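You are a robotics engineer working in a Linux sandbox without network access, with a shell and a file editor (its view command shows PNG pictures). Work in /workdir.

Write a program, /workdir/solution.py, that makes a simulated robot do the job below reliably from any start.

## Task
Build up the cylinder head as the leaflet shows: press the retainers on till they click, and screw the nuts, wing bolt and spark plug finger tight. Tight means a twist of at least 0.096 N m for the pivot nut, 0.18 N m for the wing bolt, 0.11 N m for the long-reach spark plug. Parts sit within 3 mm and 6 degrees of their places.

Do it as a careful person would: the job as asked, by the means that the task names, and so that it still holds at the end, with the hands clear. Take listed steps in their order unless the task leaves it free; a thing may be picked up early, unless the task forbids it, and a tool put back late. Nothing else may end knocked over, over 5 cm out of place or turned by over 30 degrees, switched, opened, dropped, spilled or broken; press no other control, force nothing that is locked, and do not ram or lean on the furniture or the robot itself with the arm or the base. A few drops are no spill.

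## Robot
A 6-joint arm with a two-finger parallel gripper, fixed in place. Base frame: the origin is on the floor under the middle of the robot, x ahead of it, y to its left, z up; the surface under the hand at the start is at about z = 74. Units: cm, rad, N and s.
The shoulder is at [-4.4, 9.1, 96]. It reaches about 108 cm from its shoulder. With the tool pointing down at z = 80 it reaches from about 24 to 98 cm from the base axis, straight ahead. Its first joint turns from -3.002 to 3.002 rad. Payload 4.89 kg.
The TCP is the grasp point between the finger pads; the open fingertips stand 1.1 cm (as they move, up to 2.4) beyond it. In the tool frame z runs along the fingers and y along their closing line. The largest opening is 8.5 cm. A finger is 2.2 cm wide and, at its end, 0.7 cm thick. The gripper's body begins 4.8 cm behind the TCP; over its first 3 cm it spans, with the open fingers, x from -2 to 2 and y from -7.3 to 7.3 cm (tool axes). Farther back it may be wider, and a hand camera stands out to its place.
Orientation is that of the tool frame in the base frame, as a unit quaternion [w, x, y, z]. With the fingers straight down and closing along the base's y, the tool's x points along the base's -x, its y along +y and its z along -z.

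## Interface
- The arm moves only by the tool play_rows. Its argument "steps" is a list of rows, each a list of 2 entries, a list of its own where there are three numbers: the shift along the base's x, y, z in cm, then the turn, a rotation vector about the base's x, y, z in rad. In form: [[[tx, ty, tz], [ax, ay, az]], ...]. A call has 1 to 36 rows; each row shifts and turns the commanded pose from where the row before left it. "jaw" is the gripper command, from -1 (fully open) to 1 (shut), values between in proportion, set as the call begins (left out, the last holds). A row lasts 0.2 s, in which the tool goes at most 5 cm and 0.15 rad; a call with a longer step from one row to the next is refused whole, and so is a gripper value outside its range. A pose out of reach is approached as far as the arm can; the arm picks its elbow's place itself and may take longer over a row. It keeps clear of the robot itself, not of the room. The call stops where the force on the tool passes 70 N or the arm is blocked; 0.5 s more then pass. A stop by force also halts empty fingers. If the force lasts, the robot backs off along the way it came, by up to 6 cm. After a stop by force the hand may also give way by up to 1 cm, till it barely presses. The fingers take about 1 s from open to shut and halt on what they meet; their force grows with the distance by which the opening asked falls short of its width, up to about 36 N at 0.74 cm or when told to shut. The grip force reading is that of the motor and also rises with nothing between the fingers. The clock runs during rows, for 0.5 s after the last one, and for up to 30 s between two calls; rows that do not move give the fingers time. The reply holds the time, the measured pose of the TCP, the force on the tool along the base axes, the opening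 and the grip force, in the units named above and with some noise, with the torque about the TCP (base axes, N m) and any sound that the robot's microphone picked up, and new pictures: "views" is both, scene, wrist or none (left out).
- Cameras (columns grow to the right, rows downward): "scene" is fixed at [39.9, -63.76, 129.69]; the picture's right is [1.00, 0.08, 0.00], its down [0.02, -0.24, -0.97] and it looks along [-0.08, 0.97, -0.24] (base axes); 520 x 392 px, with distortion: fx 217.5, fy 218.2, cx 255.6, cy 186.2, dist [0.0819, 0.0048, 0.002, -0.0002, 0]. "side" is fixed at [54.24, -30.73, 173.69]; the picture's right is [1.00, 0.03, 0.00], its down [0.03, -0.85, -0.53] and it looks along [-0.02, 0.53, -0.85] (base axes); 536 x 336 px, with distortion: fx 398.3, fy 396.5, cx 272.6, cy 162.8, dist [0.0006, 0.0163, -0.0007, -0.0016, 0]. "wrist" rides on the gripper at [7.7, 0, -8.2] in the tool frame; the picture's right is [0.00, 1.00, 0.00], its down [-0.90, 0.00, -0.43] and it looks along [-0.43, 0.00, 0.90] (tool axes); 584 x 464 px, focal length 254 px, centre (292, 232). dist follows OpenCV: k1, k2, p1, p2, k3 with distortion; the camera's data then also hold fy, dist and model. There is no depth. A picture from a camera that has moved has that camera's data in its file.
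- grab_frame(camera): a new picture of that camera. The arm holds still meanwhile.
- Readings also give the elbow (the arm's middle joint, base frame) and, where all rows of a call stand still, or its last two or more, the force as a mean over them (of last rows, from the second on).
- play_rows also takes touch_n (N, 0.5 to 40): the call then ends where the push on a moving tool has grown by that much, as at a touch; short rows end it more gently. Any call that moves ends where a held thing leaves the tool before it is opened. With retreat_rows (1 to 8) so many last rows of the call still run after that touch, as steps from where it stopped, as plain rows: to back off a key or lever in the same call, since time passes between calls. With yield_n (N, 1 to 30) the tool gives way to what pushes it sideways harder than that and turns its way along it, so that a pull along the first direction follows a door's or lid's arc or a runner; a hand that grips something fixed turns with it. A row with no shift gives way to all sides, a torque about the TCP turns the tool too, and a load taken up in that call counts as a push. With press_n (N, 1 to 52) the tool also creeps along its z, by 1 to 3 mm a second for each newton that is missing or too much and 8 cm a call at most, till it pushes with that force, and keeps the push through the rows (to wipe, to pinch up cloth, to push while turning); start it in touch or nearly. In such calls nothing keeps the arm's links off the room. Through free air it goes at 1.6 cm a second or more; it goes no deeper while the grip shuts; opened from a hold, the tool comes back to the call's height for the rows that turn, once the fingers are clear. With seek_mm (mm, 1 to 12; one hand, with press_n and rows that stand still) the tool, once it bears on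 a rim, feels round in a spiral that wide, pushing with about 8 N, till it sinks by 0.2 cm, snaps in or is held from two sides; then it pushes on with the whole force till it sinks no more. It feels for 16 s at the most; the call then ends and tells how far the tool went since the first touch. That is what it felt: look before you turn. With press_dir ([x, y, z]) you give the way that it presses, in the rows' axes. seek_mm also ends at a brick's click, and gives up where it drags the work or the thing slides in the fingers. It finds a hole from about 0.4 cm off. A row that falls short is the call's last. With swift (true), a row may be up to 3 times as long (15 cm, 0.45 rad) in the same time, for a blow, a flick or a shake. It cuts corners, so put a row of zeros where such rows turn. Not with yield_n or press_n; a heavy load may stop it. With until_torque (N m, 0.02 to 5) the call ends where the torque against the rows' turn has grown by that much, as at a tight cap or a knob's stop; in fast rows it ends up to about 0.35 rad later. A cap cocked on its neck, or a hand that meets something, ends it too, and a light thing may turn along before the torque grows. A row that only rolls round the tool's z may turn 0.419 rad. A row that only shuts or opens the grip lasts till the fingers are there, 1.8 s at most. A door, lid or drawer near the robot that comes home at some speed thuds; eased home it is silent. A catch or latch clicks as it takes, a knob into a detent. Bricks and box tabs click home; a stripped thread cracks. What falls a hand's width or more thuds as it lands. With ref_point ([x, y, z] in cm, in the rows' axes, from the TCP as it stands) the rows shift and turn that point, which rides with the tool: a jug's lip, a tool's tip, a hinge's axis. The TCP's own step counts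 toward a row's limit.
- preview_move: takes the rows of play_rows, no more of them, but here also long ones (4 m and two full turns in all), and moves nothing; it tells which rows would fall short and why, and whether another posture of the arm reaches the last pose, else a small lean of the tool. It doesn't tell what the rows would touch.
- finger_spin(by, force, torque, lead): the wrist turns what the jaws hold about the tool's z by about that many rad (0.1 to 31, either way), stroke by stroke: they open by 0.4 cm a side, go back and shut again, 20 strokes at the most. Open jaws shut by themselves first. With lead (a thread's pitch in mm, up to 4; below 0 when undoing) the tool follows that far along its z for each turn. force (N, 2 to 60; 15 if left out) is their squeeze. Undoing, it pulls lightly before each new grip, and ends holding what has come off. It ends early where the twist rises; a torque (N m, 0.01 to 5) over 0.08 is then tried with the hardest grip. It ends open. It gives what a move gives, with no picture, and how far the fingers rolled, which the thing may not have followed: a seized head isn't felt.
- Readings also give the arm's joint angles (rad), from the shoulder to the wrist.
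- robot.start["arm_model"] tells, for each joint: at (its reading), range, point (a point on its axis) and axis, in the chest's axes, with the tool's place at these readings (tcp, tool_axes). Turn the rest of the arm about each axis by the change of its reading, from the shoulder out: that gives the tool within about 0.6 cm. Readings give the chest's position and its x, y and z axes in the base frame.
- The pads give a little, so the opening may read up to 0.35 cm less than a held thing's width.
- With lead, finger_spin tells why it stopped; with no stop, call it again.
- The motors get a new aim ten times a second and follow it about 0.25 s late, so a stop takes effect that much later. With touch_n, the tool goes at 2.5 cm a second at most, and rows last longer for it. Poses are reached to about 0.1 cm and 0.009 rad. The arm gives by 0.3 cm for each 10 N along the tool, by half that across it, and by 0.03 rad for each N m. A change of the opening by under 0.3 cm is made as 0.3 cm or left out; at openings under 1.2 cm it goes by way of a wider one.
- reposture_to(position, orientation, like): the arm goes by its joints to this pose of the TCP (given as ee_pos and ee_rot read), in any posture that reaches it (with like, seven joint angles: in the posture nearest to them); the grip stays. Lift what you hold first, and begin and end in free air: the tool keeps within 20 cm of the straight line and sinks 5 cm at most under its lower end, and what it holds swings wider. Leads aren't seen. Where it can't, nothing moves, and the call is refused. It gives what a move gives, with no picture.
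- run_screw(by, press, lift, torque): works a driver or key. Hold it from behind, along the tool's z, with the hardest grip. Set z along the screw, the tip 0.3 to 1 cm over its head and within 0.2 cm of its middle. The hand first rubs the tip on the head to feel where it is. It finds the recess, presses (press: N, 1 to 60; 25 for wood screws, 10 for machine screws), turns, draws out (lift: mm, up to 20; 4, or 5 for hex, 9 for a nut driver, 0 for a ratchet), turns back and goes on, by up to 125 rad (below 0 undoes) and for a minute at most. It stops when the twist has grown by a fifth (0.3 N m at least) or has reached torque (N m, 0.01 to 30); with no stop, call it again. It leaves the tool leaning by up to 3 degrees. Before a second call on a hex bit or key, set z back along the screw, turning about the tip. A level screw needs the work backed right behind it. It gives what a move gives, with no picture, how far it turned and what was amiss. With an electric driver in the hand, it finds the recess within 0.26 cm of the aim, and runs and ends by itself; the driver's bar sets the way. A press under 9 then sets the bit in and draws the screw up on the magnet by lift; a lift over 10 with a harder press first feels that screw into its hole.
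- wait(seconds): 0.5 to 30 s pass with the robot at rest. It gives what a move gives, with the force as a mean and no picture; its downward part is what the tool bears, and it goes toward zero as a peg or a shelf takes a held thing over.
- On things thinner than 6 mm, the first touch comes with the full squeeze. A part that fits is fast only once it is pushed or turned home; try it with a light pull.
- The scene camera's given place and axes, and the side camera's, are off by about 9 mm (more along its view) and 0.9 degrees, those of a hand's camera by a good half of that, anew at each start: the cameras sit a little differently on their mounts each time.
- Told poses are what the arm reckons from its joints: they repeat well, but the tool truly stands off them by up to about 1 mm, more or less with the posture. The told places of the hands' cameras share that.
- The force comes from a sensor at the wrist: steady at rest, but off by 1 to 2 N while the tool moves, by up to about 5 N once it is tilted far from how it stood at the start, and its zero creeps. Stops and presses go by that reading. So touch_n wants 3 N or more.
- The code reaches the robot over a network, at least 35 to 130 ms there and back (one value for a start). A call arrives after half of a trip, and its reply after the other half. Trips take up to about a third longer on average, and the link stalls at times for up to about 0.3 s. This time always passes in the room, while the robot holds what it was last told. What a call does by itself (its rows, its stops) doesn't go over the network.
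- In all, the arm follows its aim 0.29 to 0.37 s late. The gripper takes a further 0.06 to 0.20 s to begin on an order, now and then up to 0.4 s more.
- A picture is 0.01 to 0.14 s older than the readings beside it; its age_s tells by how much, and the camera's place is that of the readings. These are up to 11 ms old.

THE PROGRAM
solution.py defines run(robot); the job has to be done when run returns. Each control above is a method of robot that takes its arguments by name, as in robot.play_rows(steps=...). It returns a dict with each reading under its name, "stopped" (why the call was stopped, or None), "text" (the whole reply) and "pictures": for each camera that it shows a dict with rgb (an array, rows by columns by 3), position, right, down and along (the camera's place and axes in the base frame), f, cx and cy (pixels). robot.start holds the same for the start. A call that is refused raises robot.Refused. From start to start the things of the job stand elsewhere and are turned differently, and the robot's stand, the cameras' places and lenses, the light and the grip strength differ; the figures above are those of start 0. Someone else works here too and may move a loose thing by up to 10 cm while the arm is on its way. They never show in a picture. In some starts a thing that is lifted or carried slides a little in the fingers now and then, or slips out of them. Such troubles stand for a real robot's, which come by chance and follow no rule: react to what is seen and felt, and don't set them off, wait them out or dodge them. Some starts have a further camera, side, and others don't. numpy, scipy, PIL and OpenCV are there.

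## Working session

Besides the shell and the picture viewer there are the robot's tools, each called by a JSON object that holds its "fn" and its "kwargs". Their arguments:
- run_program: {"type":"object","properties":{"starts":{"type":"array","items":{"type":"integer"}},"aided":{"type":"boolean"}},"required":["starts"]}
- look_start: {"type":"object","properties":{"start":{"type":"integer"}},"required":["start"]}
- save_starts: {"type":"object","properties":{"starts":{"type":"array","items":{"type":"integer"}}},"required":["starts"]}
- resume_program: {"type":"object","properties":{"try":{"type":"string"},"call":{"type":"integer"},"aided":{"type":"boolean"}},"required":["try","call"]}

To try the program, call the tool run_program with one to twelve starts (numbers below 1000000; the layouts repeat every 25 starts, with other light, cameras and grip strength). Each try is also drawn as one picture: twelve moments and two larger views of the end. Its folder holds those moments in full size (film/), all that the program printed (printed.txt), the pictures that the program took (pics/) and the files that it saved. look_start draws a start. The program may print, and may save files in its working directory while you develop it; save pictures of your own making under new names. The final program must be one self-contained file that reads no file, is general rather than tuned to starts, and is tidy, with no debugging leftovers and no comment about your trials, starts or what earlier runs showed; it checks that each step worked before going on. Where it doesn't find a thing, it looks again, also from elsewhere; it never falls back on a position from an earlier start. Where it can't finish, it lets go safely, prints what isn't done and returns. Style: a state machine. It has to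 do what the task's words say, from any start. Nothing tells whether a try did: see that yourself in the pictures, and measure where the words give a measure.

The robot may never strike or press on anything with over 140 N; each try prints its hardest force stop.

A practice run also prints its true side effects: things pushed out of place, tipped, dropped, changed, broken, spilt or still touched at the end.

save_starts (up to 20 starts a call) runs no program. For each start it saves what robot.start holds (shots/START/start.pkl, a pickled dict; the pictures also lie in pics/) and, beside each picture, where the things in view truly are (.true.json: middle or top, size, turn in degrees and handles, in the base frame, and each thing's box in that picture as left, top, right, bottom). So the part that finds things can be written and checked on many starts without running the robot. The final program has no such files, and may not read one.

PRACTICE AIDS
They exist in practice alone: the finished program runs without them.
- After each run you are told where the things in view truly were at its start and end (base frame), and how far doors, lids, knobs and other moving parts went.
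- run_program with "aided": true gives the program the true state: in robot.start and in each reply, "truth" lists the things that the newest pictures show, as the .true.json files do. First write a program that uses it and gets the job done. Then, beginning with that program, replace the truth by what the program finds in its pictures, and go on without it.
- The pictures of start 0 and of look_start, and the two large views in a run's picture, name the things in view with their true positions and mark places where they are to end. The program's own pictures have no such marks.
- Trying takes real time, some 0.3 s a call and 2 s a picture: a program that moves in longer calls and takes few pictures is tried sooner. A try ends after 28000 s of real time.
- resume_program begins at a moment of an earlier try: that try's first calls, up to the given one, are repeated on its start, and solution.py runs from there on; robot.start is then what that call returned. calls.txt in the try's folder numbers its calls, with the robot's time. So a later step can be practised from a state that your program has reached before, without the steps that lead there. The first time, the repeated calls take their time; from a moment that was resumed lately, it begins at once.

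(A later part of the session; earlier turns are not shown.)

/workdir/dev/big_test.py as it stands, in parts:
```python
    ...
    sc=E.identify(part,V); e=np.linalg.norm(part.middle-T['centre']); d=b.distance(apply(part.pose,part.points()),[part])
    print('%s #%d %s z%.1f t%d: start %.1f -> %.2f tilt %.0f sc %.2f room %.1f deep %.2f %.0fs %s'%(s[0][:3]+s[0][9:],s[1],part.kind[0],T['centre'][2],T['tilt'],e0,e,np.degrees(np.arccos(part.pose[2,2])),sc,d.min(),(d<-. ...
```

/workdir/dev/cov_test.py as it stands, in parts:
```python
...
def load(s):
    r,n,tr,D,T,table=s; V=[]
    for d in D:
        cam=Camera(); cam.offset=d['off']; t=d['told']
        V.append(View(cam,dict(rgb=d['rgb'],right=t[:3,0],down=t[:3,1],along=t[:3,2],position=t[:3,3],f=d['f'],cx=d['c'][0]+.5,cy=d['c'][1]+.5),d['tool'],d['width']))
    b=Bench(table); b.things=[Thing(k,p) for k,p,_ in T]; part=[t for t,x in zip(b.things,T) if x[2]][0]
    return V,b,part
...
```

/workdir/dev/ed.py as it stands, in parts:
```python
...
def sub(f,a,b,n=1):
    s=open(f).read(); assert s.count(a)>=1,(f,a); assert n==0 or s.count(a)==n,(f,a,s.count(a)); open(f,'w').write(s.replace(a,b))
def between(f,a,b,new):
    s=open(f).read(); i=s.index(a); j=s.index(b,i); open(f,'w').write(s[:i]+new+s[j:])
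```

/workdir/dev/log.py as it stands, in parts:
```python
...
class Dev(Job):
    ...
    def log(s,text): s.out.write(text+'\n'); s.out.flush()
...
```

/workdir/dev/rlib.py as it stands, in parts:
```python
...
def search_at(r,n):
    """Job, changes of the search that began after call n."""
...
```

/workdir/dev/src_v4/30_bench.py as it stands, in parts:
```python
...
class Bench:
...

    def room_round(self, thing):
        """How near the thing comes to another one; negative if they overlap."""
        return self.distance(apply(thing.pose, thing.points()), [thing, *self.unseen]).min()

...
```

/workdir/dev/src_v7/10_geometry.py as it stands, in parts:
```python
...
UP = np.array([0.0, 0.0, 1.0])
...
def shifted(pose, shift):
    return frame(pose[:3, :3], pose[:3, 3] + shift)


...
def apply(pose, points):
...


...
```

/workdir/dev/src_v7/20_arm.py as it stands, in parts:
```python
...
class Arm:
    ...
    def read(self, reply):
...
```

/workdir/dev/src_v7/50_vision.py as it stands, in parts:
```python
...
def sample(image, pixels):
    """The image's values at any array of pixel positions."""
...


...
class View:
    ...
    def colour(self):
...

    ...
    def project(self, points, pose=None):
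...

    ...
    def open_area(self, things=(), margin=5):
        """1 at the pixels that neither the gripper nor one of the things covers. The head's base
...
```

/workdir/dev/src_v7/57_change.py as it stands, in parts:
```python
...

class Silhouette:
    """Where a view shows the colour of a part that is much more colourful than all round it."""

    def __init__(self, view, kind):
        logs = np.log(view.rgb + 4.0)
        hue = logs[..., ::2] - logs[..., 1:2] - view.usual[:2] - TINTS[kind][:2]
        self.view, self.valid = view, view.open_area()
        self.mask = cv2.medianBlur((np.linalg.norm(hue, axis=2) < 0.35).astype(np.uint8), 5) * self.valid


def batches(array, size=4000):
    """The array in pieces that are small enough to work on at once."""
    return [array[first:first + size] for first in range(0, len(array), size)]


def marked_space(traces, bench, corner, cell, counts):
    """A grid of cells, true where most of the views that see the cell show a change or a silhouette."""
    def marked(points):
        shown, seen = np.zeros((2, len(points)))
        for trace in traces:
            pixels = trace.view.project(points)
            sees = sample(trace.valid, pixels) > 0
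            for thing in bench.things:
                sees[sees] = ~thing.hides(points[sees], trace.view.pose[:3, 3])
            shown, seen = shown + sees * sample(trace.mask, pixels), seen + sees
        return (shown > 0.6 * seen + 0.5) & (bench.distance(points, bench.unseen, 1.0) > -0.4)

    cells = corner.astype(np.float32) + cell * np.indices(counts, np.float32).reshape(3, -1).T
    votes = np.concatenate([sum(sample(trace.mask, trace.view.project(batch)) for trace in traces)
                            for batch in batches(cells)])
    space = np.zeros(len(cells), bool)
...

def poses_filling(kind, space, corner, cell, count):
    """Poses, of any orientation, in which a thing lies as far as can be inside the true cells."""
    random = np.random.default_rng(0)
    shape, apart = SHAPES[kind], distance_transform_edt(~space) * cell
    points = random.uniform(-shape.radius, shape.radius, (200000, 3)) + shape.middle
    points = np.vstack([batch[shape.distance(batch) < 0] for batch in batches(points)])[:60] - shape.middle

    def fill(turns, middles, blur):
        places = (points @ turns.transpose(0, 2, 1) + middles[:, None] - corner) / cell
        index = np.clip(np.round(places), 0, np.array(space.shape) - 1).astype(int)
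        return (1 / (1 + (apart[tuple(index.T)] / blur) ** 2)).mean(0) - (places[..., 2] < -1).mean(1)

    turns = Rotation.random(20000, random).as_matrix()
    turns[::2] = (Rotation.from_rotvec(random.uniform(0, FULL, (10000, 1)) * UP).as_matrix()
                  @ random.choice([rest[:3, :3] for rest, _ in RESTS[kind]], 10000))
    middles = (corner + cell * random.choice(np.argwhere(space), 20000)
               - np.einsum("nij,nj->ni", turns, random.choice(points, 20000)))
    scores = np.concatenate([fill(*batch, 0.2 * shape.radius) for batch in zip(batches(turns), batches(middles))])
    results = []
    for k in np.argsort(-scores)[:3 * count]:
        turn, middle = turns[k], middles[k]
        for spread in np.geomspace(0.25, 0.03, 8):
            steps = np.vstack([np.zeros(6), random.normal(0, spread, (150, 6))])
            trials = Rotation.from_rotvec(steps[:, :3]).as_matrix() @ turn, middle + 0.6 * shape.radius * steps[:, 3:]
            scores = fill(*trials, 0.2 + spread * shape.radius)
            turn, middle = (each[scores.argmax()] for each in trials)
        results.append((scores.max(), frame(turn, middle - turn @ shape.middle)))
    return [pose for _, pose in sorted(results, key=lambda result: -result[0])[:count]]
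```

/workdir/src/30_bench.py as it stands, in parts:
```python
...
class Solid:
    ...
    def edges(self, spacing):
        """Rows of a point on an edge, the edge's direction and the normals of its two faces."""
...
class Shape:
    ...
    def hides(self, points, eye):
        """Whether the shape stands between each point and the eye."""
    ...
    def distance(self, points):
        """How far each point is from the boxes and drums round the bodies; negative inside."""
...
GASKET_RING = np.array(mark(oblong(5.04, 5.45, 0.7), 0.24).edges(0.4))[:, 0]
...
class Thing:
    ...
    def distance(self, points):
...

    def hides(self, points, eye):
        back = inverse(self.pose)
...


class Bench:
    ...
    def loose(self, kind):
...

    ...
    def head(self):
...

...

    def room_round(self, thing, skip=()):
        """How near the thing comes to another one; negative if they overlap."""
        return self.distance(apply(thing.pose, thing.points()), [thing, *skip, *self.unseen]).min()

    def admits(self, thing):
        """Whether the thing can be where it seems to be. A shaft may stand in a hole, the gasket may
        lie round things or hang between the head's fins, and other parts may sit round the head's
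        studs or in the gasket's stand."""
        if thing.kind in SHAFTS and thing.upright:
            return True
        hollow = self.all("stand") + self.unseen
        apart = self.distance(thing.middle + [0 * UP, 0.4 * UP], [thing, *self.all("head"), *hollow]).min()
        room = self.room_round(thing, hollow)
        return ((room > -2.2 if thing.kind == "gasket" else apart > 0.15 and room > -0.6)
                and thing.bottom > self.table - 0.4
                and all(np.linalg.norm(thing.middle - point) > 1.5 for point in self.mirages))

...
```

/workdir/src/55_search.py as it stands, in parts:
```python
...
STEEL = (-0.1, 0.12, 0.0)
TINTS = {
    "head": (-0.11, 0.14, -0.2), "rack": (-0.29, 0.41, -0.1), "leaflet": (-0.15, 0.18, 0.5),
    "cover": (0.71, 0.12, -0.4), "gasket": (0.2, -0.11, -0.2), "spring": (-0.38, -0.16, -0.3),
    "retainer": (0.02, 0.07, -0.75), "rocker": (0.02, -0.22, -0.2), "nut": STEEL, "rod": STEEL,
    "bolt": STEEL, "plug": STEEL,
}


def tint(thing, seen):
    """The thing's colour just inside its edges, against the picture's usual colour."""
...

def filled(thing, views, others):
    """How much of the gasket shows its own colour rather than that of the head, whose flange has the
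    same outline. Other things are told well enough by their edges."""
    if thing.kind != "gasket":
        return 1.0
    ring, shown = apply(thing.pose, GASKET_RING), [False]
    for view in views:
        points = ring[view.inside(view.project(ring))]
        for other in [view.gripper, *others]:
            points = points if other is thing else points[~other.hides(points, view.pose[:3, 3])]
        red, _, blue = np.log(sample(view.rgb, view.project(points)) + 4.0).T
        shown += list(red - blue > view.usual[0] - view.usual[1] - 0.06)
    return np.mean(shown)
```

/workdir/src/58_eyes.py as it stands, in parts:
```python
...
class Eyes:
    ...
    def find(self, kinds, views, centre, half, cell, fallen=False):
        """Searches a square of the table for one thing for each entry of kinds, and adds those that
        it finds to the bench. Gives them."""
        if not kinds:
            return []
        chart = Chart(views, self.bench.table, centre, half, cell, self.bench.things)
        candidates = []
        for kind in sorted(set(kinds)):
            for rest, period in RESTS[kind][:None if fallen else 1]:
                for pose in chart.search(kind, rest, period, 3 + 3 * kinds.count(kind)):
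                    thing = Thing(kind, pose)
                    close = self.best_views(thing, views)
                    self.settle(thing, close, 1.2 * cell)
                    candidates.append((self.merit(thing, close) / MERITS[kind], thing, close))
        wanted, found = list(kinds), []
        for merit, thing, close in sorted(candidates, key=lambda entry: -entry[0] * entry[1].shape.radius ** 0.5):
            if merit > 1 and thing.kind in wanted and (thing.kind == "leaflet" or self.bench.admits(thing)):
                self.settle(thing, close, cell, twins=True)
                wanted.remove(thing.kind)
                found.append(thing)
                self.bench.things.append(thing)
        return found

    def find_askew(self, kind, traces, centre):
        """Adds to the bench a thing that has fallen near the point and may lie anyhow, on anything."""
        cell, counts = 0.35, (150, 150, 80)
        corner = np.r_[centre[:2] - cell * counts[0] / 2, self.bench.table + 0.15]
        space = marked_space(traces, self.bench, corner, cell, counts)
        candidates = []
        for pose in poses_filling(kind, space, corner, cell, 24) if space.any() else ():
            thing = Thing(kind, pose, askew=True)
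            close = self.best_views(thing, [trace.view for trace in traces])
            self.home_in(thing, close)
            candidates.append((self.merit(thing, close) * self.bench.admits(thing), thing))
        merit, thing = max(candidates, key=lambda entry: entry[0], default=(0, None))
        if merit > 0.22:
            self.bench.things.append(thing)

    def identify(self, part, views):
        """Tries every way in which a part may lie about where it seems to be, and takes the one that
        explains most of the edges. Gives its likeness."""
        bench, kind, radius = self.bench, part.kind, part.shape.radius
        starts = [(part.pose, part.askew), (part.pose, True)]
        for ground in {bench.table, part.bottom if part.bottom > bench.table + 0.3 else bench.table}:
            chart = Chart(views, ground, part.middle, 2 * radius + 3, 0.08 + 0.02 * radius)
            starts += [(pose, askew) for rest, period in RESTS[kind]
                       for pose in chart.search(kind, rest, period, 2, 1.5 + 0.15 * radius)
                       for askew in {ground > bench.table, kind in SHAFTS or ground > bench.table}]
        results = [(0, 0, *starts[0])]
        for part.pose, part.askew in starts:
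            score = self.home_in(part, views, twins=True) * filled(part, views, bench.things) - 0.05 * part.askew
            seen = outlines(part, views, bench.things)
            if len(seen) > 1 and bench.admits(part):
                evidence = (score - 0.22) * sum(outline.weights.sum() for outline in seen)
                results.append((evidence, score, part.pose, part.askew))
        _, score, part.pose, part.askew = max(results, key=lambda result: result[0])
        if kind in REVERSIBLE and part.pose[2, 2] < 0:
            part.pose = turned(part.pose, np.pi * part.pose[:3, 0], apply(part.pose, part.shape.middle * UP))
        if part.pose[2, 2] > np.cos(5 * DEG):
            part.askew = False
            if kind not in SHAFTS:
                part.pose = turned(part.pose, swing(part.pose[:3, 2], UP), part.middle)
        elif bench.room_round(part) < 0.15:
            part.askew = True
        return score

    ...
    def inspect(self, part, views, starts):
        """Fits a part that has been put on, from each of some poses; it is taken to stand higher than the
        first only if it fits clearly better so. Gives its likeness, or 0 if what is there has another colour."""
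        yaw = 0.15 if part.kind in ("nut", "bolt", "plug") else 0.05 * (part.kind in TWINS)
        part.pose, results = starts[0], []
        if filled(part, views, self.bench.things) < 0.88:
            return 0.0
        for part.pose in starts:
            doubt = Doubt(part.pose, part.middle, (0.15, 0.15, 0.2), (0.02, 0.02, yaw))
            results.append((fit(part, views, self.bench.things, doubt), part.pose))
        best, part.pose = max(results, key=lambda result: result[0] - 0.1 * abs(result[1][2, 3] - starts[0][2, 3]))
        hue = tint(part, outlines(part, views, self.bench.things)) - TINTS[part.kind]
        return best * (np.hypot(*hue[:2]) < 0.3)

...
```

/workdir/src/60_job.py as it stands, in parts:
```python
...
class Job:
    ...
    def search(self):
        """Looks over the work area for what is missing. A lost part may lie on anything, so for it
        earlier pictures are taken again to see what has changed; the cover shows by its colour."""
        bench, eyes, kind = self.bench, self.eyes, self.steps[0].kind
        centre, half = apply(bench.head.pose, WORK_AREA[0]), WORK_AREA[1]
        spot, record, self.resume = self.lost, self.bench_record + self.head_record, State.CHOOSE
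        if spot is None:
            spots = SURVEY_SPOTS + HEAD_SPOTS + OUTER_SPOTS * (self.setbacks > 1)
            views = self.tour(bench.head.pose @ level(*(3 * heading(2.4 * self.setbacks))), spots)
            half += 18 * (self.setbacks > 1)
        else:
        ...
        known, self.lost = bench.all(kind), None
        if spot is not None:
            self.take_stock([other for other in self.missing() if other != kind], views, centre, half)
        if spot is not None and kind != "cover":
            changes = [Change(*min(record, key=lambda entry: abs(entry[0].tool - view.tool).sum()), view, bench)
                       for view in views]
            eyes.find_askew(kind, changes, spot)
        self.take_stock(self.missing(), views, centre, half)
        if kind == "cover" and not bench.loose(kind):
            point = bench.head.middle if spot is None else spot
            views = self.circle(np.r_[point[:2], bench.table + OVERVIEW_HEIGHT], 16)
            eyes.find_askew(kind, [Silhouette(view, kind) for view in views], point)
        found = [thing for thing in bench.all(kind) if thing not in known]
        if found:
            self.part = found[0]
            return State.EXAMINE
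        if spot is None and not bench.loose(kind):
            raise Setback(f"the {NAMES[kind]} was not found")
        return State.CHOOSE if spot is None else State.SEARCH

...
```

View /tmp/a.png

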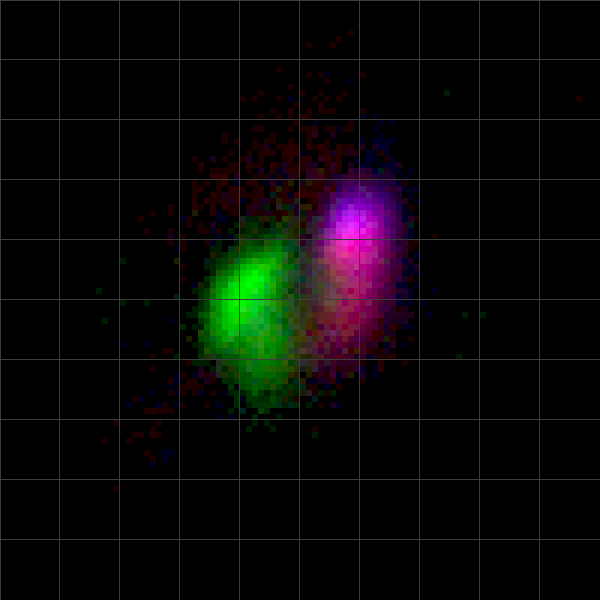

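```bash
cd /workdir; cp -r src dev/src_v8; cat > /tmp/e.py <<'E'
exec(open('dev/ed.py').read())
s=open('src/55_search.py').read(); s=s[:s.index('\n\ndef filled(')]; open('src/55_search.py','w').write(s)
sub('src/55_search.py','''    "bolt": STEEL, "plug": STEEL,
}
''','''    "bolt": STEEL, "plug": STEEL,
}
# The parts whose hue nothing round them shares, and how far it may be off.
HUE_RANGES = {"cover": (0.35, 0.35), "gasket": (0.115, 0.28)}
''')
between('src/57_change.py','class Silhouette:','def batches','''class Silhouette:
    """Where a view shows a part's hue."""

    def __init__(self, view, kind):
        logs = np.log(view.rgb + 4.0)
        hue = (logs[..., ::2] - logs[..., 1:2] - view.usual[:2] - TINTS[kind][:2]) / HUE_RANGES[kind]
        self.view, self.valid = view, view.open_area()
        self.mask = cv2.medianBlur((np.linalg.norm(hue, axis=2) < 1).astype(np.uint8), 3) * self.valid


def silhouettes(kind, views):
    return [Silhouette(view, kind) for view in views if kind in HUE_RANGES]


def filled(thing, traces, others):
    """How much of the gasket lies on its silhouettes; by edges alone it is mistaken for the head's
    flange and for its stand. Other things are told well enough by their edges."""
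    if thing.kind != "gasket":
        return 1.0
    ring, shown = apply(thing.pose, GASKET_RING), [0]
    for trace in traces:
        view = trace.view
        points = ring[sample(trace.valid, view.project(ring)) > 0]
        for other in others:
            points = points if other is thing else points[~other.hides(points, view.pose[:3, 3])]
        shown += list(sample(trace.mask, view.project(points)) > 0)
    return np.mean(shown)


''')
sub('src/57_change.py','''def poses_filling(kind, space, corner, cell, count):
    """Poses, of any orientation, in which a thing lies as far as can be inside the true cells."""
    random = np.random.default_rng(0)
''','''def poses_filling(kind, traces, bench, centre, count):
    """Poses near a point, of any orientation, in which a thing lies as far as can be in marked space."""
    cell, counts = 0.35, (150, 150, 80)
    corner = np.r_[centre[:2] - cell * counts[0] / 2, bench.table + 0.15]
    space, random = marked_space(traces, bench, corner, cell, counts), np.random.default_rng(0)
    if not space.any():
        return []
''')
sub('src/58_eyes.py','''        cell, counts = 0.35, (150, 150, 80)
        corner = np.r_[centre[:2] - cell * counts[0] / 2, self.bench.table + 0.15]
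        space = marked_space(traces, self.bench, corner, cell, counts)
        candidates = []
        for pose in poses_filling(kind, space, corner, cell, 24) if space.any() else ():
''','''        candidates = []
        for pose in poses_filling(kind, traces, self.bench, centre, 24):
''')
sub('src/58_eyes.py','''        starts = [(part.pose, part.askew), (part.pose, True)]
''','''        traces = silhouettes(kind, views)
        starts = [(part.pose, part.askew), (part.pose, True)]
        if kind == "gasket":
            starts += [(pose, True) for pose in poses_filling(kind, traces, bench, part.middle, 8)]
''')
sub('src/58_eyes.py','''filled(part, views, bench.things) - 0.05''','''filled(part, traces, bench.things) - 0.05''')
sub('src/58_eyes.py','''filled(part, views, self.bench.things) < 0.88''','''filled(part, silhouettes(part.kind, views), self.bench.things) < 0.86''')
sub('src/60_job.py','''        if kind == "cover" and not bench.loose(kind):''','''        if kind in HUE_RANGES and not bench.loose(kind):''')
sub('src/60_job.py','''[Silhouette(view, kind) for view in views]''','''silhouettes(kind, views)''')
sub('src/60_job.py','''earlier pictures are taken again to see what has changed; the cover shows by its colour."""''','''earlier pictures are taken again to see what has changed; cover and gasket show by their hue."""''')
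sub('src/30_bench.py','''        room = self.room_round(thing, hollow)
        return ((room > -2.2 if thing.kind == "gasket" else apart > 0.15 and room > -0.6)
''','''        sunk = np.mean(self.distance(apply(thing.pose, thing.points()), [thing, *hollow]) < -0.6)
        return ((sunk < 0.15 if thing.kind == "gasket" else apart > 0.15 and not sunk)
''')
sub('src/30_bench.py','''    def room_round(self, thing, skip=()):''','''    def room_round(self, thing):''')
sub('src/30_bench.py','''[thing, *skip, *self.unseen]).min()''','''[thing, *self.unseen]).min()''')
sub('dev/big_test.py',"np.arccos(part.pose[2,2])","np.arccos(min(1,part.pose[2,2]))")
E
python /tmp/e.py; cat > /tmp/t.py <<'E'
__name__='x'
exec(open('dev/cov_test.py').read())
o=[]
for s in sets:
    V,b,part=load(s); part.pose=shifted(part.pose,(b.table+10.03-part.pose[2,3])*UP)
    o.append('%.2f%s'%(filled(part,silhouettes('gasket',V),b.things),'' if ' 84.1]' in s[2] else 'BAD'))
print(*sorted(o))
J,ch=search_at('054_start1169',95); b=J.bench; J.eyes.find_askew('gasket',ch,b.head.middle); t=b.things[-1]; print(t.kind,t.middle,np.mean(b.distance(apply(t.pose,t.points()),[t])<-.6))
E
python /tmp/t.py; export OMP_NUM_THREADS=1; (python dev/big_test.py 0 2 > /tmp/a.txt & python dev/big_test.py 1 2 > /tmp/b.txt; wait); sort /tmp/a.txt /tmp/b.txt | awk '$9>0.2 || $13<0.6'
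```

```text
0.00BAD 0.00BAD 0.00BAD 0.03BAD 0.05BAD 0.12BAD 0.17BAD 0.19BAD 0.20BAD 0.26BAD 0.41BAD 0.75BAD 0.91 0.91 0.92 0.93 0.94 0.94 0.94 0.94 0.95 0.95 0.95 0.95 0.96 0.96 0.96 0.97 0.97 0.97 0.97 0.97 0.97 0.97 0.97 0.97 0.97 0.97 0.97 0.97 0.97 0.97 0.98 0.98 0.98 0.98 0.98 0.98 0.98 0.98 0.98 0.98 0.98 0.98 0.98 0.98 0.98 0.99 0.99 0.99 0.99 0.99 0.99 0.99 0.99 0.99 0.99 0.99 0.99 1.00 1.00
gasket [61.79 42.17 83.88] 0.045454545454545456
041703 #962 c z78.3 t2: start 0.2 -> 0.21 tilt 0 sc 0.84 room 0.1 deep 0.00 2s 
045912 #510 c z89.5 t40: start 0.2 -> 0.21 tilt 40 sc 0.67 room 0.2 deep 0.00 8s 
0511100 #127 g z80.0 t53: start 0.2 -> 0.07 tilt 53 sc 0.57 room 0.1 deep 0.00 7s 
0511102 #123 g z75.1 t171: start 15.9 -> 15.90 tilt 0 sc 0.00 room -0.3 deep 0.00 4s BAD
0511117 #124 g z75.5 t165: start 0.3 -> 0.01 tilt 14 sc 0.53 room -0.6 deep 0.00 7s 
0531131 #561 g z79.4 t67: start 7.6 -> 0.11 tilt 67 sc 0.59 room 0.0 deep 0.00 5s 
0541154 #136 g z84.1 t31: start 0.2 -> 0.28 tilt 30 sc 0.70 room -0.0 deep 0.00 7s 
0551198 #724 g z85.0 t7: start 0.2 -> 0.22 tilt 6 sc 0.78 room 0.2 deep 0.00 10s 
```

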